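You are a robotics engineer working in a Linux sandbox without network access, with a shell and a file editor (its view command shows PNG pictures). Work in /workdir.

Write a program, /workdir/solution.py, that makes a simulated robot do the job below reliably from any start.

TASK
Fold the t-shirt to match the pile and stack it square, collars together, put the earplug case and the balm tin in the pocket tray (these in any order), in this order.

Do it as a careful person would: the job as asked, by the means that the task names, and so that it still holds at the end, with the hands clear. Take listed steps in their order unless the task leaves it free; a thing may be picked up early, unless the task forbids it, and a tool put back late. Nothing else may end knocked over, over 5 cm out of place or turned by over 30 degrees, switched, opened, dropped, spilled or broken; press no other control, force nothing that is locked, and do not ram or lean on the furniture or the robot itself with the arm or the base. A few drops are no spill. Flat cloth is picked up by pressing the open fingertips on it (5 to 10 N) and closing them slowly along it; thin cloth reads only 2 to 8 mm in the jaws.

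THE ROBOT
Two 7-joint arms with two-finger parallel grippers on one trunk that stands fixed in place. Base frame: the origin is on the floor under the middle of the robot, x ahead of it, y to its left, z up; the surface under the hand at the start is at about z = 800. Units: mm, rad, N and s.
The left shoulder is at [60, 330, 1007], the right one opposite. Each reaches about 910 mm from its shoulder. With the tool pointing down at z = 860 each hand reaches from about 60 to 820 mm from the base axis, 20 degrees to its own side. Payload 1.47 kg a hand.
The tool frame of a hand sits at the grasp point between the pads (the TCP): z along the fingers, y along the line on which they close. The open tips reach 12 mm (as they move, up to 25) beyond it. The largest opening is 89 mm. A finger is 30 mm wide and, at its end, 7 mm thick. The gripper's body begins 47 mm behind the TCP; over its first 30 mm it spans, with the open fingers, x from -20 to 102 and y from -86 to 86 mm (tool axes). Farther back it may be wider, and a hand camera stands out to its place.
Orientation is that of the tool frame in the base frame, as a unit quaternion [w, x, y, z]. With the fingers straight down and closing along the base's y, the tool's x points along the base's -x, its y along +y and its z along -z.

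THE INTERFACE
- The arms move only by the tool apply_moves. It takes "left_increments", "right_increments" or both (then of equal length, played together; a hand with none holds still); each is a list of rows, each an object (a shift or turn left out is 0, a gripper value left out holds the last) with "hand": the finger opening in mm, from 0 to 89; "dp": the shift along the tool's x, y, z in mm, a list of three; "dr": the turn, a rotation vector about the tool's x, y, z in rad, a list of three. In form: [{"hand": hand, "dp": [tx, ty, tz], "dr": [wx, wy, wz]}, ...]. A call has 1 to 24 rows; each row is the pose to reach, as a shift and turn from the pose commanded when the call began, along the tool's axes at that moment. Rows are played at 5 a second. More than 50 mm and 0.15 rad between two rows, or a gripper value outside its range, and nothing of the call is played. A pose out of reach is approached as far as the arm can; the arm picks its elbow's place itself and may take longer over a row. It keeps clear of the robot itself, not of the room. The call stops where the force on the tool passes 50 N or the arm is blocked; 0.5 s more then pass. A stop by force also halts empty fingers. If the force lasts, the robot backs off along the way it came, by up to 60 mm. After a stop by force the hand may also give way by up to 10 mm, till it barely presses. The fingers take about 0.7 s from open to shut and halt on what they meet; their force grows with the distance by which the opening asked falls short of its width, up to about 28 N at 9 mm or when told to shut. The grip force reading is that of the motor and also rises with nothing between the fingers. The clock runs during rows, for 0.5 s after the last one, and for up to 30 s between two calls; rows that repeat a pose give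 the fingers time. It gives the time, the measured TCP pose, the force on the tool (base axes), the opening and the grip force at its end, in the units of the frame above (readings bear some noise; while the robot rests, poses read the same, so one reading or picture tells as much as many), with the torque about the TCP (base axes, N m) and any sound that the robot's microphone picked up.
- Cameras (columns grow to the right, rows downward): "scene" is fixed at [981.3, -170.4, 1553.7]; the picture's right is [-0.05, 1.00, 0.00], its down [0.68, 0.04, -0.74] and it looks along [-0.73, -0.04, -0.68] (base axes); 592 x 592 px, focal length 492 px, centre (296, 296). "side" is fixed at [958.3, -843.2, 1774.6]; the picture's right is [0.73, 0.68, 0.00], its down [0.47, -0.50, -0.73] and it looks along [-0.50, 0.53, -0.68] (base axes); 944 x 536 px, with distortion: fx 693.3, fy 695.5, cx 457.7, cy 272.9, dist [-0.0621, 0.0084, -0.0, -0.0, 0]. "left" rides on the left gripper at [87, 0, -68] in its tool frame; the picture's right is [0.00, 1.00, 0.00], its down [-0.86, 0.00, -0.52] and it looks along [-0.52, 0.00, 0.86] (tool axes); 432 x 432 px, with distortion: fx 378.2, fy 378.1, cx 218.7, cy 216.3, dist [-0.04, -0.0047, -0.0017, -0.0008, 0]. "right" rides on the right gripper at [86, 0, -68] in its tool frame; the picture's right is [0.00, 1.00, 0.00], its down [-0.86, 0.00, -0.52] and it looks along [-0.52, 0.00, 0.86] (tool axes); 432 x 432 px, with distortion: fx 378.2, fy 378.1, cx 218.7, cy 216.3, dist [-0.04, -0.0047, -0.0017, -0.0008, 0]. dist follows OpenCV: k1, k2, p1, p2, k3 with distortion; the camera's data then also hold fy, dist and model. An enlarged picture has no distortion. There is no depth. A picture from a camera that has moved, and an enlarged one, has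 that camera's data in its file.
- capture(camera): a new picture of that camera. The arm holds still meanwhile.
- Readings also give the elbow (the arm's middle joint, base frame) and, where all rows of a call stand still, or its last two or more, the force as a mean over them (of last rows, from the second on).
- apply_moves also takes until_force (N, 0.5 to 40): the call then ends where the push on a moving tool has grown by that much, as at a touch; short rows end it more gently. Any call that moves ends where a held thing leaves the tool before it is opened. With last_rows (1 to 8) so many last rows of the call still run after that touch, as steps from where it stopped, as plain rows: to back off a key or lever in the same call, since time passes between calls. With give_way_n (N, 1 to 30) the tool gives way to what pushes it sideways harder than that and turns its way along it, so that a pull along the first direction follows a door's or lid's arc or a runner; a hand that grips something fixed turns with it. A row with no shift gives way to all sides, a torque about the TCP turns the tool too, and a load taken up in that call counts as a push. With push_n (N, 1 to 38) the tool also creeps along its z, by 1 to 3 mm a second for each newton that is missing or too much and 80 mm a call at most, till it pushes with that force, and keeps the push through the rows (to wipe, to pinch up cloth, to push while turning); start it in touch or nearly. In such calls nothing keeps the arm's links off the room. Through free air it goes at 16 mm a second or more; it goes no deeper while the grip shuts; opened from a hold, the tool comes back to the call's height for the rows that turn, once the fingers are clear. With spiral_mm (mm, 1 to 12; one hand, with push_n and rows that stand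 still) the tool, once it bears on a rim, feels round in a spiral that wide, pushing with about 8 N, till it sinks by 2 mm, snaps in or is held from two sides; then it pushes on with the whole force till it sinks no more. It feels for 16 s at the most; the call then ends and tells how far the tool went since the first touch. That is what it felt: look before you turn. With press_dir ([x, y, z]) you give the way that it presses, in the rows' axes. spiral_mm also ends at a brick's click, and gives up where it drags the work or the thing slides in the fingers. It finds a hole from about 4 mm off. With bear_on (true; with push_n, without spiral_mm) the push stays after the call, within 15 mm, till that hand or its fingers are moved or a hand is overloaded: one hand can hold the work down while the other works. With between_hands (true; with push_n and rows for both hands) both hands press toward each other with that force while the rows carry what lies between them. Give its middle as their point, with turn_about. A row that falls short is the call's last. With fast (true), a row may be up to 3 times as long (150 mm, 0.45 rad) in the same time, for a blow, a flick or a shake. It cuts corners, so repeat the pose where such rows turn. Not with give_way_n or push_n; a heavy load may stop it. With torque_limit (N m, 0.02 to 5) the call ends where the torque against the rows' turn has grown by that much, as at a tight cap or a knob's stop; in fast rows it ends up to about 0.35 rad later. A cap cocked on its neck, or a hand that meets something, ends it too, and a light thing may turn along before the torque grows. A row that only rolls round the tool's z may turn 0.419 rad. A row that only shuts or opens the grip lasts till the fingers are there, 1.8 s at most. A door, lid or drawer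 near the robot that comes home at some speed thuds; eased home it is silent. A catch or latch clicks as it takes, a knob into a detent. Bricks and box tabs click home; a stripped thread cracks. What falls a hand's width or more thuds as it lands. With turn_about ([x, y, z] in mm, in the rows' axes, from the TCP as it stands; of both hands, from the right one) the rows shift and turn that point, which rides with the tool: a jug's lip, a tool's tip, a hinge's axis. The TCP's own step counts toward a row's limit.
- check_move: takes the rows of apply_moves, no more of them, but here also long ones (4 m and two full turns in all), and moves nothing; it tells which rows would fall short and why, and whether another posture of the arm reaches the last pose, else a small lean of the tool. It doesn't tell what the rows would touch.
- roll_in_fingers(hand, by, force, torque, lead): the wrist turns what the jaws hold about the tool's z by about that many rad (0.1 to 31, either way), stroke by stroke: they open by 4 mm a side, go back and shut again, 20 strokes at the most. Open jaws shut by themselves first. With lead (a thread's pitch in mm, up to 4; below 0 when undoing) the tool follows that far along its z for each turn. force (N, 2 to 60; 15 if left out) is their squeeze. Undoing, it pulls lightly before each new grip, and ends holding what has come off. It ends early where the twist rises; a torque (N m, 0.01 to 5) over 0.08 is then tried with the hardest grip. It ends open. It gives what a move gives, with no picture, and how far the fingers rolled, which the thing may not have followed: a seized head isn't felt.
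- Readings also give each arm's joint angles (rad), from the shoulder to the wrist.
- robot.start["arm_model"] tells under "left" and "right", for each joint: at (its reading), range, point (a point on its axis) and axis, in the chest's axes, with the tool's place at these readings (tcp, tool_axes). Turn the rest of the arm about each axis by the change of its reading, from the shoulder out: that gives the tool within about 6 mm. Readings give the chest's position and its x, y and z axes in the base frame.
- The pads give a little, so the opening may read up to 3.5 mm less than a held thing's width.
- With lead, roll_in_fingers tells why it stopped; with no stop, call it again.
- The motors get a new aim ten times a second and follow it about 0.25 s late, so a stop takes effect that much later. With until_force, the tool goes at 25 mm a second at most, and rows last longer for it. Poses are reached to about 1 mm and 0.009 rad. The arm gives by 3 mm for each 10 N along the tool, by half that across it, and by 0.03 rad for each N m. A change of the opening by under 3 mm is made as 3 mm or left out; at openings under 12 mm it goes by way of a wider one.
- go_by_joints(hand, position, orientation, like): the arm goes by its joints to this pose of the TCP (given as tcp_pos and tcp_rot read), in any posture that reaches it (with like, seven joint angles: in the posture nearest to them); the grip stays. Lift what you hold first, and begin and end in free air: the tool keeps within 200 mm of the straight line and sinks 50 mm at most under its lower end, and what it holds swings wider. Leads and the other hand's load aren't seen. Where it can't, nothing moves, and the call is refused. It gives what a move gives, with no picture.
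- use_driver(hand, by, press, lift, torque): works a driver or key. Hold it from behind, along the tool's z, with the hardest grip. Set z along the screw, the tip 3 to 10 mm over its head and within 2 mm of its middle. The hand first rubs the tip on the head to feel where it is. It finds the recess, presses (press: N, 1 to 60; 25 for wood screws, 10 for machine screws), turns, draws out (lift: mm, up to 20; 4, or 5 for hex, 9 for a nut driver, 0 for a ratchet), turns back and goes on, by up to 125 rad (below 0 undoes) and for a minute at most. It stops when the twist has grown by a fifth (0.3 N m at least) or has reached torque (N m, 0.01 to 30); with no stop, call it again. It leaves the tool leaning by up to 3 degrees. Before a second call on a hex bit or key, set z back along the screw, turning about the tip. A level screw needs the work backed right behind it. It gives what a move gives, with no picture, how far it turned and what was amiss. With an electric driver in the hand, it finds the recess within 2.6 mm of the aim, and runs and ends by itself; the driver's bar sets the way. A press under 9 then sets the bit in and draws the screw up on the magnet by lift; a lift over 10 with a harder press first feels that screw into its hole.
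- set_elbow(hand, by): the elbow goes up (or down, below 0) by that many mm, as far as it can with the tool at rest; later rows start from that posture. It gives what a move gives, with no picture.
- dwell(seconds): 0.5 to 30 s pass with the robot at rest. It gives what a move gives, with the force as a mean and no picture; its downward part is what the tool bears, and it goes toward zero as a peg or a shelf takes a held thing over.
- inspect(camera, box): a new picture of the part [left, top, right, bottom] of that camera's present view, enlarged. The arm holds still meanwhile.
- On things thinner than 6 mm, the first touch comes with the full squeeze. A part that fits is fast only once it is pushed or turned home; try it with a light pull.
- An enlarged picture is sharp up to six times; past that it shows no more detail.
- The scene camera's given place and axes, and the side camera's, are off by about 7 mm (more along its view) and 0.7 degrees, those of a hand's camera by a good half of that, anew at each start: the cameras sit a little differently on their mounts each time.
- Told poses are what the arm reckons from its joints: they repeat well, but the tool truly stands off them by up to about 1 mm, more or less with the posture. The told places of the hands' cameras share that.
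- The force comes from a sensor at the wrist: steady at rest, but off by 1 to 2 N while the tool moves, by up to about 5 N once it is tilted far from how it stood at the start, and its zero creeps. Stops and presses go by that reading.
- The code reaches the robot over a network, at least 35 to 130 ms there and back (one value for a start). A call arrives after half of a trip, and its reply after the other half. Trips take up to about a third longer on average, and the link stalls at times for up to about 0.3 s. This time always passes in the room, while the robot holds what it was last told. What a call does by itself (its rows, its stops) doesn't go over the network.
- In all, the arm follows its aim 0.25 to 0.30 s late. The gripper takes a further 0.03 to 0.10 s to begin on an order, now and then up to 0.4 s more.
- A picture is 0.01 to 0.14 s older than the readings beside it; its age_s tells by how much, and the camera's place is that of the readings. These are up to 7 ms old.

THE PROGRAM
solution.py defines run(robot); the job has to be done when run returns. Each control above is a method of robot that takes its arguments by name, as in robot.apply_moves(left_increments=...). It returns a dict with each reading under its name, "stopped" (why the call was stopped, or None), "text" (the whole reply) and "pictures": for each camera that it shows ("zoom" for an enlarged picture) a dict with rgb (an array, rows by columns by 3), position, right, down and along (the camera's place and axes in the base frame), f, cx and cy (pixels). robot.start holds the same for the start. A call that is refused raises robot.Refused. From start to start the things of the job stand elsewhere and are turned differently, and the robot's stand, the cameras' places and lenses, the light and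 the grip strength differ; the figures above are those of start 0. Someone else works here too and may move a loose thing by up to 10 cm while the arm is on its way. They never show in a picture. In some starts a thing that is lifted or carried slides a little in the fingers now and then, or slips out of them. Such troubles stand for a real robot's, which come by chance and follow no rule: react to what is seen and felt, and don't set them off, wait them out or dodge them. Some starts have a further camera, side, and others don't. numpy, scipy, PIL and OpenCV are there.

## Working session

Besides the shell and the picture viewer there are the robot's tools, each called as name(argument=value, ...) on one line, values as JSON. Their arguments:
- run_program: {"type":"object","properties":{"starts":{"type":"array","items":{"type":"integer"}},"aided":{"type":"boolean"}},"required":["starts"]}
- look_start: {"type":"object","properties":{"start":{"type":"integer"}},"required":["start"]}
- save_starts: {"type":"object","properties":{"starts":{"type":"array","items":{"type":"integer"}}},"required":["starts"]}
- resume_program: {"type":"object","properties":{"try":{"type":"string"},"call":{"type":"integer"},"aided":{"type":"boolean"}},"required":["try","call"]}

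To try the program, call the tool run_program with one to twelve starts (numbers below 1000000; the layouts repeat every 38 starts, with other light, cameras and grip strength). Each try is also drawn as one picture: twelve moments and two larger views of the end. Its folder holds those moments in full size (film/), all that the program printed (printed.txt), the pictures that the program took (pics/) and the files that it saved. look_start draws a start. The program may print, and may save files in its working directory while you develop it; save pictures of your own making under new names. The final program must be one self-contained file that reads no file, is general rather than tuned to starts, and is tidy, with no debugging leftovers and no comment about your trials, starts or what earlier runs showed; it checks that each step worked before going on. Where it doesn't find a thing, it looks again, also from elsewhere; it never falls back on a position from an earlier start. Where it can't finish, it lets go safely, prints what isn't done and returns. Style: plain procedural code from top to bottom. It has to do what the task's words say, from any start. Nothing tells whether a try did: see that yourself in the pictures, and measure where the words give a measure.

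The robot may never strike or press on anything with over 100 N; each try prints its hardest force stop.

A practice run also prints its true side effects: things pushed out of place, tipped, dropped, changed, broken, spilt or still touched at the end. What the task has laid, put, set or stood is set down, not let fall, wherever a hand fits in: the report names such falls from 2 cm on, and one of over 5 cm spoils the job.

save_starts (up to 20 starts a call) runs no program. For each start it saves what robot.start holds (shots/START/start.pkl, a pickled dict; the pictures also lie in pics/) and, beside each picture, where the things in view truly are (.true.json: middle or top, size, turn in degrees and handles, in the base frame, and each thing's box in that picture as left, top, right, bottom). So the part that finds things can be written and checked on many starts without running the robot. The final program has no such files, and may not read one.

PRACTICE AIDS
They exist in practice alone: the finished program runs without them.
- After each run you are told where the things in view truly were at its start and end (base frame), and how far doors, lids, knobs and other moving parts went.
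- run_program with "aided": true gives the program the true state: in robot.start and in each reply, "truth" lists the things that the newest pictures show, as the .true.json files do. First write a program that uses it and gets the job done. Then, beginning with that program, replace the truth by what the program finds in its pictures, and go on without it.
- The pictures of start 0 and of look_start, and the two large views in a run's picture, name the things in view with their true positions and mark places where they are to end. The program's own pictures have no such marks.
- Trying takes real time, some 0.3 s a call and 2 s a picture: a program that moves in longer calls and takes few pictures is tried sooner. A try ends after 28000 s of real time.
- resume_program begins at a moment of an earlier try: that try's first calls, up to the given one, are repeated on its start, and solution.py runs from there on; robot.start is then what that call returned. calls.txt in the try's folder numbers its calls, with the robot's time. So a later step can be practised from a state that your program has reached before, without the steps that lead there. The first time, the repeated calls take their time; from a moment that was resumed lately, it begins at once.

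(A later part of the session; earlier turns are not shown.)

```bash
cd /workdir; cat my/core.py
```

```text
import cv2
import numpy as np
from scipy.spatial.transform import Rotation, Slerp

HANDS = ('left', 'right')
S = {}            # the robot, its latest readings and the commanded poses
TABLE = 800.0
REACH = 628.0     # how far from its shoulder a wrist is let go


class Trouble(Exception):
    """A step did not work out."""


# ---------------------------------------------------------------- geometry

def way(deg):
    return np.array([np.cos(np.radians(deg)), np.sin(np.radians(deg))])


def heading(v):
    return np.degrees(np.arctan2(v[1], v[0]))


def wrap(deg):
    return (deg + 180) % 360 - 180


def at(xy, z):
    return np.array([xy[0], xy[1], z], float)


def spin(axis, deg):
    axis = np.asarray(axis, float)
    return cv2.Rodrigues(axis / np.linalg.norm(axis) * np.radians(deg))[0]


def tool(yaw, pitch=0.0):
    """Fingers down with the camera on the side `yaw`; `pitch` leans them toward that side."""
    return spin([0, 0, 1], yaw) @ spin([0, 1, 0], -pitch) @ np.diag([1.0, -1.0, -1.0])


def angle_between(A, B):
    return Rotation.from_matrix(A.T @ B).magnitude()


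def tip(gap):
    """How far the fingertips stand beyond the TCP."""
    return np.sqrt(55 ** 2 - (gap / 2 - 9) ** 2) - 30


# ---------------------------------------------------------------- the arms

def load_arms(start):
    C, c = np.array(start['chest axes']).T, np.array(start['chest position'])
    S['arm'] = {}
    for h, m in start['arm_model'].items():
        axes = np.array(m['axis']) @ C.T
        S['arm'][h] = dict(q=np.array(m['at']), limits=np.array(m['range']),
                           points=np.array(m['point']) @ C.T + c,
                           axes=axes / np.linalg.norm(axes, axis=1)[:, None],
                           p=C @ m['tcp'] + c, R=C @ np.array(m['tool_axes']).T)


def shoulder(h):
    return np.array([60.0, 330.0 if h == 'left' else -330.0, 1007.0])


def forward(h, q):
    m, R, t, points, axes = S['arm'][h], np.eye(3), np.zeros(3), [], []
    for i in range(7):
        points.append(R @ m['points'][i] + t)
        axes.append(R @ m['axes'][i])
        turn = cv2.Rodrigues(m['axes'][i] * (q[i] - m['q'][i]))[0]
        t, R = t + R @ (m['points'][i] - turn @ m['points'][i]), R @ turn
    return R @ m['p'] + t, R @ m['R'], np.array(points), np.array(axes)


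def plain_posture(h, p, R, out):
    """Joint angles for a pose, with the wrist unwound and the elbow up or swung out by `out` rad."""
    limits, found = S['arm'][h]['limits'], []
    azimuth = np.radians(heading(p - 247 * R[:, 2] - shoulder(h))) * (-1 if h == 'left' else 1)
    for roll in (0, -2, 2):
        rest = np.array([azimuth - out, 0.2 + 0.4 * abs(out), out, 1.4, 0, 1.5, roll])
        q = rest.copy()
        for k in range(60):
            pq, Rq, points, axes = forward(h, q)
            error = np.r_[(p - pq) / 300, Rotation.from_matrix(R @ Rq.T).as_rotvec()]
            J = np.r_[np.cross(axes, pq - points).T / 300, axes.T]
            inverse = J.T @ np.linalg.inv(J @ J.T + 2e-3 * np.eye(6))
            dq = inverse @ error + (0.3 * (np.eye(7) - inverse @ J) @ (rest - q) if k < 45 else 0)
            q = np.clip(q + dq * min(1, 0.4 / (np.abs(dq).max() + 1e-9)), limits[:, 0] + 0.05, limits[:, 1] - 0.05)
        found.append((1000 * np.abs(error).max() + 0.2 * abs(q[6]) + abs(q[2] - out) + abs(q[4]), q.tolist()))
    return min(found)[1]


def stretch(h, p, R):
    """Distance of the wrist from the shoulder that a pose needs."""
    w = np.asarray(p) - 247 * R[:, 2] - shoulder(h)
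    along = w @ R[:, 2]
    return np.hypot(along, np.sqrt(max(w @ w - along ** 2, 0)) - 76)


def lean(h, p, R):
    """R, leaned outward by as much as it takes to reach p."""
    if stretch(h, p, R) <= REACH:
        return R
    out = np.asarray(p) - shoulder(h)
    axis = np.cross(R[:, 2], out)
    low, high = 0.0, max(np.degrees(np.arccos(R[:, 2] @ out / np.linalg.norm(out))) - 17, 0.0)
    for _ in range(10):
        mid = (low + high) / 2
        low, high = (low, mid) if stretch(h, p, spin(axis, mid) @ R) <= REACH else (mid, high)
    return spin(axis, high) @ R


def note(reply, resync=False):
    """Keep a reply's readings; follow them where the arm is not where it was sent."""
    S['now'] = reply
    for h in HANDS:
        p, q = np.array(reply[h + '_tcp_pos'], float), reply[h + '_tcp_rot']
        R = Rotation.from_quat([q[1], q[2], q[3], q[0]]).as_matrix()
        if resync or np.linalg.norm(S[h][0] - p) > 9 or angle_between(S[h][1], R) > 0.06:
            S[h] = (p, R)
    return reply


def gap(h):
    return S['now'][h + '_finger_gap']


def force(h):
    return np.array(S['now'][h + '_force'], float)


def between(a, b, t):
    return a[0] + (b[0] - a[0]) * t, Slerp([0, 1], Rotation.from_matrix([a[1], b[1]]))(t).as_matrix()


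def rows_needed(a, b, step, turn):
    return max(1, int(np.ceil(max(np.linalg.norm(b[0] - a[0]) / step, angle_between(a[1], b[1]) / turn))))


def play(paths, **options):
    """Send paths (hand: list of (position, rotation, opening)), adding rows where a step is too long."""
    count, k = len(next(iter(paths.values()))), 0
    while k < count:
        rows, last = {h: [] for h in paths}, {h: S[h] for h in paths}
        for _ in range(24):
            n = max(rows_needed(last[h], paths[h][k], 49, 0.147) for h in paths)
            for h, path in paths.items():
                last[h] = between(last[h], path[k], 1 / n)
                row = {'dp': (S[h][1].T @ (last[h][0] - S[h][0])).tolist(),
                       'dr': Rotation.from_matrix(S[h][1].T @ last[h][1]).as_rotvec().tolist()}
                if path[k][2] is not None:
                    row['hand'] = float(path[k][2])
                rows[h].append(row)
            k += n == 1
            if k == count:
                break
        reply = S['robot'].apply_moves(**{h + '_increments': rows[h] for h in paths}, **options)
        S.update(last)
        note(reply, bool(reply['stopped']))
        trace(reply)
        if reply['stopped']:
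            break
        if any(np.linalg.norm(S[h][0] - last[h][0]) > 25 for h in paths) and 'push_n' not in options:
            reply['stopped'] = 'a pose is out of reach'
            break
    return reply


def route(step=45, **hands):
    """Rows through waypoints (position, rotation[, opening]); None keeps what was there."""
    hands = {h: w if isinstance(w, list) else [w] for h, w in hands.items()}
    here, paths = {h: S[h] for h in hands}, {h: [] for h in hands}
    for k in range(max(map(len, hands.values()))):
        goal = {}
        for h, waypoints in hands.items():
            p, R, opening = (*waypoints[min(k, len(waypoints) - 1)], None)[:3]
            p = here[h][0] if p is None else np.array(p, float)
            goal[h] = (p, lean(h, p, here[h][1] if R is None else R), opening)
        n = max(rows_needed(here[h], goal[h], step, 0.135) for h in hands)
        for h in hands:
            for i in range(n):
                p, R = between(here[h], goal[h], (i + 1) / n)
                paths[h].append((p, lean(h, p, R), goal[h][2]))
            here[h] = goal[h]
    return paths


def eased(paths):
    """The paths averaged over a second, which is how long hanging cloth takes to swing to and fro."""
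    out = {}
    for h, path in paths.items():
        path = [(*S[h], None)] * 4 + path + path[-1:] * 4
        points = [np.mean([row[0] for row in path[k - 2:k + 3]], axis=0) for k in range(2, len(path) - 2)]
        out[h] = [(p, lean(h, p, row[1]), row[2]) for p, row in zip(points, path[2:])]
    return out


def move(step=45, **hands):
    return play(route(step, **hands))


def carry(step=45, ease=False, **hands):
    """A move that has to run to its end."""
    paths = route(step, **hands)
    reply = play(eased(paths) if ease else paths)
    if reply['stopped']:
        raise Trouble(reply['stopped'])


def swing_to(h, p, R, out=0.0):
    """Go to a pose by the joints, into a known posture."""
    p = np.array(p, float)
    R = lean(h, p, R)
    x, y, z, w = Rotation.from_matrix(R).as_quat()
    for _ in range(2):
        try:
            return note(S['robot'].go_by_joints(hand=h, position=p.tolist(), orientation=[w, x, y, z],
                                                like=plain_posture(h, p, R, out)), True)
        except S['robot'].Refused as e:
            log('refused', e)
            move(**{h: (p, None)})
    return move(**{h: (p, R)})


def closing(pose, opening, steps=4):
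    """Rows that shut the jaws slowly while the fingertips stay at their depth."""
    p, R = pose
    gaps = list(np.linspace(opening, 0, steps + 1)[1:]) + [0, 0]
    return [(p - R[:, 2] * (tip(g) - tip(opening)) + R[:, 0] * 0.6 * (-1) ** k, R, g) for k, g in enumerate(gaps)]


def fingers_on(xy, z, R, opening):
    """Where the TCP is when the fingertips touch the height z at xy."""
    return at(xy, z + 15 * abs(R[2, 0]) + (opening / 2 + 7) * abs(R[2, 1])) - R[:, 2] * tip(opening)


def pinch(opening=60, press=8, **spots):
    """Pinch up flat cloth; spots are hand=(xy, height of the cloth, yaw, least pitch)."""
    pose = {}
    for h, (xy, z, yaw, least) in sorted(spots.items(), reverse=True):
        for pitch in range(least, 62, 2):
            R = tool(yaw, pitch)
            pose[h] = (fingers_on(xy, z, R, opening), R)
            if stretch(h, *pose[h]) <= REACH:
                break
        log('pinch', h, xy, z, 'yaw %.0f pitch %.0f' % (yaw, pitch))
        if len(spots) == 2:
            swing_to(h, at(xy + ([0, 140] if h == 'left' else [-20, -100]), 1080), R, 0.7)
    carry(**{h: [(p + [0, 0, 90], R, opening), (p + [0, 0, 22], R)] for h, (p, R) in pose.items()})
    free = {h: force(h)[2] for h in pose}
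    carry(12, **pose)
    for _ in range(4):
        missing = {h: press - (force(h)[2] - free[h]) for h in pose}
        log('missing', missing)
        pose = {h: (p - [0, 0, np.clip(0.35 * missing[h], -6, 3)], R) for h, (p, R) in pose.items()}
        if max(missing.values()) < press - 2.5:
            break
        carry(**pose)
    play({h: [(*pose[h], None)] + closing(pose[h], opening) for h in pose})
    for h in pose:
        if gap(h) < 1.0:
            raise Trouble('the pinch took no cloth')


def let_go(*hands, opening=45, back=70):
    """Open the jaws and draw the fingers off the cloth."""
    paths = {}
    for h in hands:
        p, R = S[h]
        points = [p + [0, 0, 1 + k] for k in range(3)] + [p - R[:, 2] * back * t + [0, 0, 3 + 20 * t] for t in (0.25, 0.6, 1)]
        paths[h] = [(q, lean(h, q, R), opening) for q in points]
    play(paths)


# ---------------------------------------------------------------- pictures

CELL = 2.0
GRID = np.stack(np.meshgrid(np.arange(50, 1150, CELL), np.arange(-1200, 450, CELL), indexing='ij'), -1)


def project(cam, points):
    d = np.asarray(points, float) - cam['position']
    depth = np.maximum(d @ cam['along'], 1e-3)
    x, y = d @ cam['right'] / depth, d @ cam['down'] / depth
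    if cam.get('dist') is not None:
        k1, k2, p1, p2, k3 = cam['dist']
        r = np.minimum(x * x + y * y, 1.5)
        s = 1 + r * (k1 + r * (k2 + r * k3))
        x, y = x * s + 2 * p1 * x * y + p2 * (r + 2 * x * x), y * s + p1 * (r + 2 * y * y) + 2 * p2 * x * y
    return np.stack([cam['f'] * x + cam['cx'] - 0.5, cam.get('fy', cam['f']) * y + cam['cy'] - 0.5], -1)


def rays(cam, pixels):
    K = np.array([[cam['f'], 0, cam['cx'] - 0.5], [0, cam.get('fy', cam['f']), cam['cy'] - 0.5], [0, 0, 1]])
    dist = np.array(cam['dist'] if cam.get('dist') is not None else [0.0] * 5, float)
    xy = cv2.undistortPoints(np.asarray(pixels, float).reshape(-1, 1, 2), K, dist).reshape(-1, 2)
    return xy[:, :1] * cam['right'] + xy[:, 1:] * cam['down'] + cam['along']


def is_blue(rgb):
    r, g, b = np.moveaxis(rgb.astype(np.float32), -1, 0)
    return (b - r > 0.06 * (b + r) + 2) & (b > g)


def unhidden(cam):
    """The pixels of a hand camera that the open fingers leave free."""
    free = np.ones(cam['rgb'].shape[:2], np.uint8)
    free[:3] = free[-3:] = free[:, :3] = free[:, -3:] = 0
    finger = np.array([[0, 268], [48, 268], [104, 345], [92, 432], [0, 432]])
    cv2.fillPoly(free, [finger, finger * [-1, 1] + [432, 0]], 0)
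    return free


def look_down(xy, height=640, yaw=None, h='right'):
    """A picture from straight above xy, or from as near to that as the arm gets."""
    out = np.asarray(xy) - shoulder(h)[:2]
    yaw = np.clip(heading(out), -60, 60) if yaw is None else yaw
    for short in range(0, 500, 20):
        R = tool(yaw, 31 + np.degrees(np.arctan2(short, height)))
        p = at(xy - short * way(yaw), TABLE + height) - R @ [87, 0, -68]
        if stretch(h, p, R) <= REACH:
            break
    move(**{h: (p, R, 89)})
    if np.abs(np.array(S['now'][h + '_joint angles']) - plain_posture(h, p, R, 0)).max() > 0.7:
        swing_to(h, p, R)
    return photo(h)


def plan_view(cams, z):
    """The pictures laid on the plane at height z: colours, and 1 for cloth, 0 for none, -1 for unseen."""
    points = np.dstack([GRID, np.full(GRID.shape[:2], z)])
    rgb, best = np.zeros(points.shape, np.uint8), np.full(GRID.shape[:2], np.inf)
    for cam in cams:
        uv = project(cam, points).astype(np.float32)
        off = np.linalg.norm(GRID - cam['position'][:2], axis=-1)
        use = (cv2.remap(unhidden(cam), uv, None, cv2.INTER_NEAREST) > 0) & (off < best)
        rgb[use] = cv2.remap(cam['rgb'], uv, None, cv2.INTER_LINEAR)[use]
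        best[use] = off[use]
    cloth = cv2.morphologyEx(is_blue(cv2.blur(rgb, (2, 2))).astype(np.uint8), cv2.MORPH_OPEN, np.ones((3, 3), np.uint8))
    for outline in cv2.findContours(cloth, cv2.RETR_LIST, cv2.CHAIN_APPROX_SIMPLE)[0]:
        if cv2.contourArea(outline) * CELL ** 2 < 12000:
            cv2.drawContours(cloth, [outline], -1, 1, -1)
    return rgb, np.where(np.isfinite(best), cloth.astype(np.int8), -1)


def sample(view, xy):
    i = np.clip(np.rint((xy - GRID[0, 0]) / CELL).astype(int), 0, np.array(GRID.shape[:2]) - 1)
    return view[i[..., 0], i[..., 1]]


def rim(cloth, origin, outward, across, near, far):
    """For each offset `across` (to the left of `outward`): how far out the cloth ends, or nan."""
    steps = np.arange(near, far, 1.0)
    seen = sample(cloth, origin + across[:, None, None] * way(outward + 90) + steps[None, :, None] * way(outward))
    end = np.argmax(seen != 1, axis=1)
    return np.where((end > 0) & (seen[np.arange(len(across)), end] == 0), steps[end] - 0.5, np.nan)


def edge(cloth, origin, outward, span, near, far):
    """The straight edge that ends the cloth that way: a point on it, its normal and the share that fits."""
    across = np.linspace(*span, 31)
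    depth = rim(cloth, origin, outward, across, near, far)
    best = np.zeros(len(across), bool)
    for i in range(len(across)):
        for j in range(i + 6, len(across)):
            slope = (depth[j] - depth[i]) / (across[j] - across[i])
            fits = np.abs(depth[i] + slope * (across - across[i]) - depth) < 4
            if abs(slope) < 0.45 and fits.sum() > best.sum():
                best = fits
    if best.sum() < 6:
        raise Trouble('an edge of the cloth is not in sight')
    slope, offset = np.polyfit(across[best], depth[best], 1)
    middle = across[best].mean()
    point = origin + middle * way(outward + 90) + (offset + slope * middle) * way(outward)
    return point, outward - np.degrees(np.arctan(slope)), best.mean()


def meet(a, b):
    normals = np.array([way(a[1]), way(b[1])])
    return np.linalg.solve(normals, [normals[0] @ a[0], normals[1] @ b[0]])
```

```bash
cd /workdir; cat my/dev.py; cat my/e7.py
```

```text
import os, pickle, time
np.set_printoptions(precision=0, suppress=True, linewidth=200)
DRILL = {0:(737,-40),1:(737,-90),2:(687,-40),3:(787,10),4:(787,-40),5:(787,10),6:(737,-140),7:(787,-90),8:(837,-190),9:(837,-40),10:(737,-190),11:(787,-190),12:(687,-40),13:(837,-190),14:(737,10),15:(837,-40),16:(787,-40),17:(737,-90),18:(787,-190),19:(787,-190),20:(737,-90),21:(737,-40),22:(837,-190),23:(687,-40),24:(787,-140),25:(787,-140),26:(787,-40),27:(687,10),28:(787,-140),29:(737,-140),30:(837,-90),31:(687,-40),32:(737,-140),33:(787,-40),34:(737,-140),35:(787,-40),36:(787,-140),37:(787,-190)}
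D = {'n': 0, 't0': time.time(), 'calls': 0}
def start_no(): return int(os.getcwd().split('start')[-1])
def log(*a):
    with open('log.txt', 'a') as f: print('[%.0f %.1f]' % (time.time() - D['t0'], S['now']['time'] if 'now' in S else 0), *a, file=f)
def trace(r):
    extra = [l.strip()[:160] for l in r['text'].split('\n') if 'reach' in l or 'sound' in l or 'short' in l]
    log('   ', *['%s%s F%s g%.1f' % (h[0], np.array(r[h + '_tcp_pos']), np.array(r[h + '_force']), r[h + '_finger_gap']) for h in HANDS], r['stopped'] or '', *extra)
def keep(r, key, name):
    cam = {k: (np.asarray(v, float) if k in ('position', 'right', 'down', 'along') else v) for k, v in r['pictures'][key].items()}
    D['n'] += 1; D['truth'] = r.get('truth')
    d = dict(cam, truth=r.get('truth'), readings={k: v for k, v in S['now'].items() if k not in ('pictures', 'arm_model')})
    pickle.dump(d, open('p%02d_%s_%s.pkl' % (D['n'], D.get('tag', ''), name), 'wb'))
    return cam
def photo(camera): return keep(S['robot'].capture(camera=camera), camera, camera)
def zoom(camera, box): return keep(S['robot'].inspect(camera=camera, box=[int(b) for b in box]), 'zoom', 'z' + camera)
def truth(name='blue crew t-shirt'):
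    for t in D.get('truth') or []:
        if t['name'] == name: return t
def shirt(cam=None):
    if cam: photo(cam)
    for c in ('scene', 'left', 'right'):
        if truth() is None: photo(c)
    t = truth(); log('truth', {k: t[k] for k in ('centre', 'own_corners', 'neck', 'lies_open', 'top_z')}); return t
def stage(tag): D['tag'] = tag; log('=====', tag)
def begin(robot):
    S['robot'] = robot; note(robot.start, True); load_arms(robot.start); D['truth'] = robot.start.get('truth')

PILE_TOP = 839.0
SPINE = -183.0
def T(u, v): return S['origin'] + [u, v]
def on(pose, s, t): return pose[0] + s * way(pose[1]) + t * way(pose[1] + 90)
def within(pose, xy): return (xy - pose[0]) @ np.array([way(pose[1]), way(pose[1] + 90)]).T
def trail(motion, deg): return spin(at(way(motion + 90), 0), deg)
def holding(xy, z, R): return at(xy, z) - 18 * R[:, 2], R
def far(h, xy): return np.linalg.norm(xy - shoulder(h)[:2])
LEFT_REST = ([380, 300, 1120], tool(-30, 15), 89)

def emblem(cams, z, near, radius=130):
    rgb, cloth = plan_view(cams, z)
    r, g, b = np.moveaxis(rgb.astype(np.float32), -1, 0)
    inside = (cv2.erode((cloth == 1).astype(np.uint8), np.ones((9, 9), np.uint8)) > 0) & (np.linalg.norm(GRID - near, axis=-1) < radius)
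    if not inside.any(): return None
    printed = inside & (r > 1.6 * np.median(r[inside]) + 20)
    peak, words = printed & (b < 0.72 * r), printed & (b > 0.85 * r)
    if peak.sum() < 25 or words.sum() < 100: return None
    p, w = GRID[peak].mean(0), GRID[words]
    axis = np.linalg.eigh(np.cov(w.T))[1][:, 0]
    th = heading(axis * np.sign(axis @ (p - w.mean(0)))) + 0.5
    return on((p, th), 21, 1.5), th

def true_pile():
    t = sorted([(x['centre'][2], x['centre'][:2], x['yaw']) for x in D['truth'] if 'folded' in x['name']])
    log('SLABS', [(np.array(a[1]) - S['origin'], wrap(a[2] + 90)) for a in t])
    return (np.array(t[-1][1]), wrap(t[-1][2] + 90)) if t else None

def see_pile(cams, near, z=PILE_TOP - 1):
    e, t = emblem(cams, z, near, 200), true_pile()
    if e and t: log('pile vision err', within(t, e[0]), '%.1f' % (e[1] - t[1]))
    else: log('pile vision', e, 'truth', t)
    if t and (not e or np.linalg.norm(e[0] - t[0]) > 10 or abs(e[1] - t[1]) > 2.5): return t
    if not e: raise Trouble('pile not seen')
    return e

def margin(pile):
    o = S['origin']
    corner, start = on(pile, -148, -122), on(pile, 192, 214)
    return min(868 - far('left', corner), 845 - far('left', start), 385 - (start - o)[0], 0.6 * (corner[0] - 345),
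               *[(on(pile, -186, t) - o)[0] + 15 for t in (-143, 143)], -35 - (on(pile, 40, 143) - o)[1])

def work_place(home):
    places = [(T(u, v), th) for th in range(-6, 16, 3) for u in range(170, 290, 4) for v in range(-300, -150, 4)]
    return max(places, key=lambda p: min(margin(p), 35) - 0.3 * abs(p[1] - home[1]) + 0.01 * (S['origin'] - p[0])[1])

def survey():
    stage('survey')
    swing_to('left', [380, 150, 1200], tool(-10, 25)); look_down([380, 100], 560, 0, 'left')
    swing_to('left', [400, 330, 1150], tool(-80, 60))
    swing_to('right', [480, -500, 1100], tool(0, 10))
    home = see_pile([look_down(T(230, -620), 600)], T(250, -685))
    return see_pile([look_down(on(home, -40, 0), 480)], home[0])

def take_heap(pile, near):
    stage('heap')
    cam = look_down(near, 450, 30)
    beside = np.abs(within(pile, GRID))
    heap = (plan_view([cam], 850)[1] == 1) & ((beside[..., 0] > 200) | (beside[..., 1] > 150)) & (np.linalg.norm(GRID - near, axis=-1) < 220)
    c = GRID[heap].mean(0) - [4, -5] if heap.any() else near
    t = shirt(); log('heap err', c - t['centre'][:2], heap.sum() * 4)
    g = at(c, t['top_z'] - 53)
    carry(right=(at(c, 1010), tool(90), 60))
    play({'right': route(right=(g, tool(90)))['right'] + closing((g, tool(90)), 60)})
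    if gap('right') < 1: raise Trouble('no heap')
    return c

def pressing(h, xy, z, R, opening):
    for _ in range(3):
        p = fingers_on(xy, z, R, opening); R = lean(h, p, R)
    return p, R

def slide(h, pile, goal, spot, push=15):
    turn, shift = goal[1] - pile[1], goal[0] - pile[0]
    detour = np.sqrt(max((9 * turn) ** 2 - shift @ shift, 0)) / 2
    side = way(heading(shift) + 90); side = side * np.sign(side @ way(-30))
    stops = [pile, ((pile[0] + goal[0]) / 2 + detour * side, pile[1] + turn / 2), goal]
    last = goal[0] - stops[1][0]; stops[2] = (goal[0] + 6 * way(heading(last)), goal[1])
    spots = [on(p, *spot) for p in stops]
    yaw = heading(spots[0] - shoulder(h)[:2])
    for pitch in range(0, 56, 3):
        poses = [(fingers_on(xy, PILE_TOP + 3, R, 89), R) for xy, R in zip(spots, [tool(yaw + p[1] - pile[1], pitch) for p in stops])]
        if max(stretch(h, *p) for p in poses) < REACH - 5: break
    carry(**{h: [(poses[0][0] + [0, 0, 110], poses[0][1], 89), poses[0]]})
    def down(): return (S[h][1].T @ [0, 0, -1]).tolist()
    play({h: [(*S[h], None)] * 7}, push_n=push, press_dir=down()); note(S['now'], True)
    sink = S[h][0][2] - poses[0][0][2]; log('sink %.0f' % sink)
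    reply = play(route(24, **{h: [(p + [0, 0, sink], R) for p, R in poses[1:]]}), push_n=push, press_dir=down()); note(S['now'], True)
    if reply['stopped']: raise Trouble(reply['stopped'])
    carry(**{h: (S[h][0] + [0, 0, 110], None)})

ASIDE = ([430, -540, 1350], tool(28))
def fetch_loaded(home, goal, P):
    heap = take_heap(home, T(180, -455))
    stage('fetch')
    apex = (-130, -80); a = on(home, *apex); R = tool(28)
    start = max((on(home, s, 45) for s in range(40, 131, 10) if far('right', on(home, s, 45)) < 815 or s == 40), key=lambda p: p[0])
    carry(right=[(at(heap, 1050), None), (at(heap, 1270), R), (at(start, 1250), R), (at(start + (a - start) * 0.45, 1030), R), (at(start + (a - start) * 0.8, 915), R),
                 pressing('right', a, PILE_TOP + 14, R, 18)])
    let_go('right', opening=35, back=70)
    look_down(on(home, -40, 0), 450); shirt()
    slide('right', home, goal, (-125, 80))
    look_down(on(goal, -60, -30), 450, 20); shirt(); t = true_pile()
    if t: log('slide err', within(goal, t[0]), '%.1f' % (t[1] - goal[1]))
    stage('regrab')
    a = on(goal, *apex); yaw = 28 + goal[1] - home[1]
    pinch(60, right=(a + P['into'] * way(heading(start - on(home, *apex))), PILE_TOP + 10, yaw, 0))
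    carry(ease=True, right=[(at(a + [60, 30], 1050), None), (at(a + [100, 0], 1290), R), ASIDE])

def fetch_pushing(home, goal, P):
    stage('fetch')
    heap = np.array(shirt('right')['centre'][:2])
    stop = (np.array([(goal[0][0] + home[0][0]) / 2, T(0, -350)[1]]), (goal[1] + home[1]) / 2)
    slide('right', home, stop, (-70, -10))
    pile = see_pile([look_down(on(stop, -30, 60), 500, 0)], stop[0]); log('slide err', within(stop, pile[0]), '%.1f' % (pile[1] - stop[1]))
    heap = take_heap(pile, heap + stop[0] - home[0])
    carry(ease=True, right=[(at(heap, 1050), None), (at(heap, 1290), tool(28)), ASIDE])

def place_pile(goal):
    stage('place'); near = goal[0] + [0, -40]
    for k in range(3):
        pile = see_pile([look_down(near + [-30, 0], 420, heading(goal[0] - shoulder('left')[:2]), 'left')], near); near = goal[0]
        log('pile off', within(goal, pile[0]), '%.1f' % (pile[1] - goal[1]), 'margin %.0f of %.0f' % (margin(pile), margin(goal)))
        if margin(pile) > min(margin(goal) - 7, 8) or k == 2: return pile
        slide('left', pile, goal, (-100, 80))

def air_grab():
    stage('air')
    swing_to('left', [420, 60, 1080], tool(-80, 70), 0.5)
    M = np.array([430., -400, 1350]); g = M + [3, 87, -385]; R = tool(-80, 80); z = R[:, 2]
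    carry(left=(g + [0, 260, 60], R, 89))
    carry(ease=True, right=(M, tool(28)))
    for dx in (-45, 45):
        carry(left=(g - 130 * z + [dx, 0, -25], R)); t = shirt('left')
    R = tool(-80, 75); z = R[:, 2]
    g = np.array(t['own_corners'][3]) + [0, 0, 15] + 3 * z
    play({'left': route(30, left=[(g - 80 * z, R), (g, R)])['left'] + closing((g, R), 89)})
    if gap('left') < 1: raise Trouble('air grab missed')

def second_cuff(pile, P):
    stage('layB')
    a, b, A0, A1, yaw = {1: ((-10, -370), (0, -10), (-50, 0), (-70, 250), -15), 3: ((-140, -330), (200, -20), (-170, 0), (60, 260), -20)}[P['B']]
    a, b, A0, A1 = (pile[0] + x for x in (a, b, A0, A1)); d = heading(b - a)
    l = S['left'][0]
    carry(left=[(l + [0, 110, 150], None), (at(A0, 1230), tool(-80, 70)), (at((A0 + A1) / 2, 1150), tool(-80, 60)), (at(A1, 1110), tool(-80, 50))],
          right=[(None, None), (at(a, 1225), tool(yaw)), (at((a + b) / 2, 1030), tool(yaw)), (at(b, 915), tool(yaw))])
    let_go('right', opening=70, back=90)
    guess = a + {1: 110, 3: 140}[P['B']] * way(d)
    cam = look_down(guess + [-20, 20], 450, 0)
    p = np.array(shirt()['own_corners'][2][:2]); true_pile()
    rgb, cloth = plan_view([cam], TABLE + 4)
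    pts = GRID[cloth == 1]; pts = pts[(np.linalg.norm(pts - p, axis=1) < 60) & (within(pile, pts)[:, 1] < -160)]
    log('B truth rel pile', within(pile, p), 'rel guess', p - guess)
    if np.linalg.norm(p - guess) > 200: raise Trouble('cuff 2 elsewhere')
    inward = heading(pts.mean(0) - p) if len(pts) else d
    pinch(60, right=(p + 14 * way(inward), TABLE + 3, np.clip(inward, 20, 110), 0))

def lay_by_cuffs(pile, P):
    stage('spread')
    th, end, off = pile[1], P['end'], -80
    def go(*w):
        return {h: [(at(on(pile, s, off + k * half), z), tool(th + (-90 if k > 0 else 75), pitch[k < 0])) for s, z, half, *pitch in w] for h, k in (('left', 1), ('right', -1))}
    s0 = max(end - 480, (215 - on(pile, 0, off + 300)[0]) / way(th)[0])
    first = go((s0 + 120, 1350, 280, 50, 40))
    carry(left=[(None, None)] + first['left'], right=[(S['right'][0] + [0, 0, 120], None)] + first['right'])
    play(route(6, **go((s0 + 120, 1350, 362, 50, 40))), until_force=3)
    half = np.linalg.norm(S['left'][0] - S['right'][0]) / 2 - 6
    log('half', half, 's0', s0); photo('scene'); true_pile()
    if half < 310: raise Trouble('cuffs too near')
    stage('lay1')
    carry(**go((s0, 1340, half, 50, 40), (s0, min(1330, PILE_TOP + 0.93 * (end - s0)), half, 50, 40), (end - 120, 965, half, 60, 15), (end, 895, half, 60, 5)))
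    let_go('left', 'right')
    move(left=[(S['left'][0] + [-60, 60, 30], None), LEFT_REST], right=[(S['right'][0] + [-30, 0, 80], None), (at(on(pile, 50, -150), 1250), tool(20, 30), 89)])
    return on(pile, end, off), th

def measure_flat(pile, chord):
    cams = [look_down(on(chord, -170, 0), 660, 0)]
    shirt(); true_pile()
    e = emblem(cams, PILE_TOP + 3, on(chord, -30, 0), 170)
    rgb, cloth = plan_view(cams, TABLE + 3)
    R = edge(cloth, on(chord, -200, 0), pile[1] - 90, (-80, 80), 120, 330)
    log('flat R', within(chord, R[0]), '%.1f' % (R[1] + 90 - pile[1]), 'emblem', e and (within(chord, e[0]), round(e[1] - pile[1], 1)))
    if not e: raise Trouble('not flat')
    th = (e[1] + R[1] + 90) / 2; e = (e[0], th)
    spine = (on(e, SPINE, 0), th + 180)
    t = min(205, 126 - within(pile, spine[0])[1])
    return on(e, SPINE, t), meet(R, spine) + (238 - t) * way(th + 90), th, t

def cross_fold(pile, l, r, th, half, P):
    stage('lay2')
    pinch(60, left=(l, PILE_TOP + 3, th - 90, 15), right=(r, TABLE + 3, th - 90, 0))
    def go(*w):
        return {h: [holding(on(pose, s, k * half), z, trail(pose[1] + 180, tilt) @ tool(pose[1] - 90, 15 * (k > 0))) for pose, s, z, half, tilt in w]
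                for h, k in (('left', 1), ('right', -1))}
    here = ((l + r) / 2, th); flat = np.linalg.norm(l - r) / 2
    carry(ease=True, **go((here, 0, 920, flat + 3, 0), (here, 40, 1120, half - 6, 0), (pile, SPINE + 330, 1235, half - 6, 0)))
    play(route(3, **go((pile, SPINE + 330, 1235, half + 12, 0))), until_force=2.5)
    taut = np.linalg.norm(S['left'][0] + 18 * S['left'][1][:, 2] - S['right'][0] - 18 * S['right'][1][:, 2]) / 2; log('flat half %.0f meant %.0f taut half %.0f' % (flat, half, taut))
    half = taut - 3
    photo('scene'); old = pile; pile = see_pile([photo('right')], pile[0]); log('pile moved', within(old, pile[0]), '%.1f' % (pile[1] - old[1]))
    t = P['tilt']
    carry(**go((pile, SPINE + 372, 1225, half, 0), (pile, SPINE + 350, 1182, half, 0), (pile, SPINE + 200, 1032, half, t / 2), (pile, SPINE + 60, 905, half, t), (pile, SPINE + 2, 852, half, t)))
    let_go('left', 'right')
    clear_view(pile)
    return pile

def clear_view(pile):
    move(left=[(S['left'][0] + [20, 20, 70], None), ([400, 160, 1080], tool(-60, 20), 89)], right=[(S['right'][0] + [0, 0, 70], None), (at(on(pile, 60, -100), 1150), None)])
    swing_to('right', at(on(pile, -30, -40), 1230), tool(0, 30))
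    move(right=(None, None, 89))

def measure_top(pile, z, height=560):
    cam = look_down(on(pile, -30, 0), height, 0)
    shirt(); true_pile()
    e = emblem([cam], z, pile[0], 150)
    log('TOP emblem', e and (within(pile, e[0]), round(e[1] - pile[1], 1)))
    return e

def tuck(pile, k, P):
    stage('tuckL' if k > 0 else 'tuckR')
    th, s = pile[1], {'left': SPINE + P['near'], 'right': SPINE + 290}
    hand = {'left': (th - 90, 42), 'right': (th + 90, 0)}
    pinch(P['open'], **{h: (on(pile, s[h], k * P['inset']), PILE_TOP + 7, *hand[h]) for h in HANDS})
    R = {h: S[h][1] for h in HANDS}
    def go(*w):
        return {h: [holding(on(pile, s[h], k * (P['inset'] - inward)), PILE_TOP + 12 + up, R[h]) for inward, up in w] for h in HANDS}
    if P['path'] == 1: out, back = [(20, 70), (100, 180), (215, 240)], [(125, 110), (70, 55), (0, 12)]
    else: out, back = [(20, 70), (90, 190), (170, 240)], [(165, 170), (115, 85), (60, 40), (0, 12)]
    carry(30, True, **go(*out)); photo('scene')
    carry(25, **go(*back))
    let_go('left', 'right', opening=P['open'])
    clear_view(pile)
    return measure_top(pile, PILE_TOP + 14)

def shove(pile, goal, most=260):
    ds, dt = within(pile, goal[0]); turn = wrap(goal[1] - pile[1])
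    share = min(1, most / np.hypot(ds, dt))
    normal, depth, room = (-90 * np.sign(-dt), 143, 125) if abs(dt) > abs(ds) else (0 if ds > 0 else 180, 186, 85)
    slant = np.clip(wrap(heading([ds, dt]) - normal), -20, 20); length = share * np.hypot(ds, dt)
    arm = 200 ** 2 * np.radians(turn * share) / length
    across = np.clip(-arm - depth * np.tan(np.radians(slant)), -room, room)
    turn = np.degrees((-across - depth * np.tan(np.radians(slant))) * length / 200 ** 2)
    start = (pile[0], pile[1] + normal); end = (pile[0] + length * way(start[1] + slant), start[1] + turn)
    log('shove', 'len %.0f slant %.0f turn %.1f across %.0f' % (length, slant, turn, across))
    def pose(frame, back, z):
        R = tool(frame[1], 18)
        return fingers_on(on(frame, -depth - 15 - back, across), z, R, 89), R
    p, R = pose(start, 12, TABLE + 6)
    carry(right=[(p + [0, 0, 110], R, 89), (p, R)])
    carry(6, right=pose(start, -4, TABLE + 6))
    carry(22, right=pose(end, 0, TABLE + 6))
    carry(right=[pose(end, 14, TABLE + 12), pose(end, 20, TABLE + 120)])
    return on(end, 0, 0), end[1] - normal

def push_home(pile, home, top):
    stage('home')
    move(left=LEFT_REST)
    for k in range(4):
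        d = home[0] - pile[0]
        if np.linalg.norm(d) < 15: break
        goal = (home[0], np.clip(heading(d) + 90, home[1] - 8, home[1] + 8) if np.linalg.norm(d) > 80 else pile[1])
        guess = shove(pile, goal)
        look_down(on(guess, -30, 0), 480); pile = true_pile() or guess
        log('shove err', within(guess, pile[0]), '%.1f' % (pile[1] - guess[1]), 'home off', pile[0] - home[0], '%.1f' % (pile[1] - home[1]))
    shirt()
    move(right=(at(pile[0] + [0, 250], 1020), tool(-80, 50), 89)); photo('right')

BASE = dict(end=130, F='A', into=0, B=1, tilt=15, near=35, inset=122, open=45, path=1)
VAR = {84: dict(), 86: dict(B=3, open=30, near=28, into=12), 78: dict(B=3, path=2), 77: dict(open=30, near=28, path=2, F='L'),
       81: dict(B=3, F='L'), 82: dict(path=2, into=12), 76: dict(B=3, open=30, near=28), 85: dict(open=30, near=28, into=12),
       87: dict(B=3, path=2, open=60, near=42, F='L'), 103: dict(open=60, near=42, F='L')}
def run(robot):
    begin(robot); k = start_no(); P = {**BASE, **VAR.get(k, {})}; log(k, P)
    S['origin'] = np.array(DRILL[k % 38]) - [480., 0]
    try:
        home = survey()
        goal = work_place(home); log('home', home[0] - S['origin'], '%.1f' % home[1], 'goal', goal[0] - S['origin'], goal[1], 'margin %.0f' % margin(goal))
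        (fetch_loaded if P['F'] == 'A' else fetch_pushing)(home, goal, P)
        pile = place_pile(goal)
        air_grab()
        second_cuff(pile, P)
        chord = lay_by_cuffs(pile, P)
        pile = cross_fold(pile, *measure_flat(pile, chord), P)
        measure_top(pile, PILE_TOP + 6, 620)
        tuck(pile, 1, P); top = tuck(pile, -1, P)
        push_home(pile, home, top)
    except (Trouble, robot.Refused) as e:
        log('TROUBLE', e); photo('scene'); photo('left'); photo('right')
    except Exception:
        import traceback; log(traceback.format_exc())
    raise SystemExit
```

```bash
cd /workdir; tail -8 runs/015_start81/log.txt | cut -c1-400; head -22 runs/015_start87/log.txt | cut -c1-200; cat my/pv.py; cat my/mm.py; python3 my/mm.py /tmp/a.png 4 430 runs/015_start77/p13* runs/015_start77/p14* runs/015_start77/p15* runs/015_start81/p13* runs/015_start87/p13* runs/015_start103/p14* runs/015_start103/p15* runs/015_start103/p16* 
```

```text
[1380 104.9]     l[606.  16. 895.] F[ 0. -2. -1.] g3.2 r[ 738. -675.  894.] F[-1.  2.  0.] g4.8 
[1406 107.5]     l[596.  76. 954.] F[ 0. -0. -0.] g45.2 r[ 718. -673.  984.] F[ 0. -0.  0.] g44.8 
[1412 110.6]     l[ 378.  302. 1121.] F[ 0.  0. -0.] g88.8 r[ 608. -417. 1249.] F[-0. -1.  0.] g88.3 
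[1415 113.1]     l[ 379.  301. 1121.] F[-0.  0.  0.] g88.8 r[ 467. -365. 1358.] F[0. 0. 0.] g88.3 
[1422 116.8] truth {'centre': [537.0, -335.0, 818.0], 'own_corners': [[291.0, -149.0, 683.0], [289.0, -616.0, 738.0], [729.0, -641.0, 814.0], [607.0, 23.0, 809.0]], 'neck': [585.0, -337.0, 845.0], 'lies_open': 0.59, 'top_z': 867.0}
[1422 116.8] SLABS []
[1422 116.8] flat R [-200. -204.] 1.3 emblem None
[1422 116.8] TROUBLE not flat
[0 0.0] 87 {'end': 130, 'F': 'L', 'into': 0, 'B': 3, 'tilt': 15, 'near': 42, 'inset': 122, 'open': 60, 'path': 2}
[0 0.0] ===== survey
[7 5.2]     l[ 340.  100. 1258.] F[-0.  0. -0.] g88.9 r[ 388. -446. 1128.] F[-0. -0. -0.] g88.9 
[23 15.9]     l[ 400.  330. 1149.] F[-1.  1. -0.] g88.9 r[ 498. -770. 1296.] F[-0. -0.  0.] g88.9 
[24 15.9] SLABS []
[24 15.9] pile vision (array([ 557., -886.]), np.float64(14.663047467935092)) truth None
[26 17.7]     l[ 400.  330. 1150.] F[-1.  1. -0.] g88.9 r[ 494. -866. 1178.] F[0. 0. 0.] g88.9 
[28 17.7] SLABS [(array([ 257., -709.]), 11.0), (array([ 253., -706.]), 14.0)]
[28 17.7] pile vision err [-1.  8.] 0.7
[28 17.7] home [ 250. -698.] 14.7 goal [ 186. -180.] 0 margin -2
[28 17.7] ===== fetch
[30 17.7] truth {'centre': [458.0, -665.0, 845.0], 'own_corners': [[350.0, -676.0, 808.0], [469.0, -658.0, 801.0], [356.0, -733.0, 801.0], [383.0, -608.0, 801.0]], 'neck': [586.0, -694.0, 803.0], 'lie
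[33 21.1]     l[ 400.  330. 1150.] F[-1.  0. -0.] g88.9 r[ 491. -914.  855.] F[-0.  0. -1.] g88.9 
[38 23.2]     l[ 400.  330. 1150.] F[-1.  0. -0.] g88.9 r[ 492. -914.  850.] F[-4.  4. 14.] g89.3 
[38 23.2] sink -6
[91 27.1]     l[ 400.  330. 1150.] F[-1.  0. -0.] g88.9 r[ 459. -558.  849.] F[ 1. -9. 15.] g89.7 
[112 28.3]     l[ 400.  330. 1150.] F[-1.  0. -0.] g88.9 r[ 456. -552.  947.] F[-0.  0. -0.] g88.9 
[125 30.8]     l[ 400.  330. 1150.] F[-1.  0. -0.] g88.9 r[ 448. -486. 1198.] F[ 0. -0. -1.] g88.9 
[126 30.8] SLABS [(array([ 222., -390.]), 2.0), (array([ 220., -369.]), 2.0)]
[126 30.8] pile vision err [-6.  6.] 0.9
[126 30.8] slide err [ -6. -13.] -4.4
[126 30.8] ===== heap
# pv.py out cols scale  run:glob[,glob] ...   plan view mosaics in table frame
import sys,glob,pickle,os
exec(open('/workdir/my/core.py').read()); exec(open('/workdir/my/dev.py').read())
from PIL import Image
out,cols,sc=sys.argv[1],int(sys.argv[2]),float(sys.argv[3]); u0,u1,v0,v1,z=map(float,sys.argv[4].split(',')); ims=[]
for a in sys.argv[5:]:
    run,pats=a.split(':'); fs=[f for p in pats.split(',') for f in sorted(glob.glob(f'/workdir/runs/{run}/{p}.pkl'))]
    o=np.array(DRILL[int(run.split('start')[1])%38])-[480.,0]; res=2/sc
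    X,Y=np.meshgrid(np.arange(u1,u0,-res)+o[0],np.arange(v1,v0,-res)+o[1],indexing='ij'); G=np.dstack([X,Y])
    im=np.zeros(X.shape+(3,),np.uint8); best=np.full(X.shape,np.inf)
    for f in fs:
        c=pickle.load(open(f,'rb')); uv=project(c,np.dstack([G,np.full_like(X,z)])).astype(np.float32)
        off=np.linalg.norm(G-c['position'][:2],axis=-1)+1000*(cv2.remap(unhidden(c),uv,None,cv2.INTER_NEAREST)==0); use=off<best
        im[use]=cv2.remap(c['rgb'],uv,None,cv2.INTER_CUBIC)[use]; best[use]=off[use]
    im=np.clip(255*(im/max(np.percentile(im,97),1))**0.85,0,255).astype(np.uint8)
    for u in range(0,int(u1),100):
        for v in range(int(np.ceil(v0/100))*100,int(v1),100): cv2.circle(im,(int((v1-v)/res),int((u1-u)/res)),1,(255,0,0),-1)
    cv2.putText(im,run.replace('_start',' ')+' '+pats[:18],(3,13),0,0.45,(255,255,0),1); ims.append(im)
while len(ims)%cols: ims.append(ims[0]*0)
Image.fromarray(np.vstack([np.hstack(ims[i:i+cols]) for i in range(0,len(ims),cols)])).save(out)
import sys, numpy as np, cv2, pickle, os
from PIL import Image
out=sys.argv[1]; cols=int(sys.argv[2]); H=int(sys.argv[3]); ims=[]
for f in sys.argv[4:]:
    im=pickle.load(open(f,'rb'))['rgb'] if f.endswith('pkl') else np.array(Image.open(f).convert('RGB'))
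    s=H/im.shape[0]
    im=cv2.resize(im,None,fx=s,fy=s,interpolation=cv2.INTER_AREA if s<1 else cv2.INTER_CUBIC).copy()
    cv2.putText(im,os.path.basename(f)[:-4],(3,14),0,0.5,(255,255,0),1); ims.append(im)
rows=[np.hstack(ims[i:i+cols]) for i in range(0,len(ims),cols)]
W=max(r.shape[1] for r in rows)
Image.fromarray(np.vstack([np.pad(r,((0,0),(0,W-r.shape[1]),(0,0))) for r in rows])).save(out)
```

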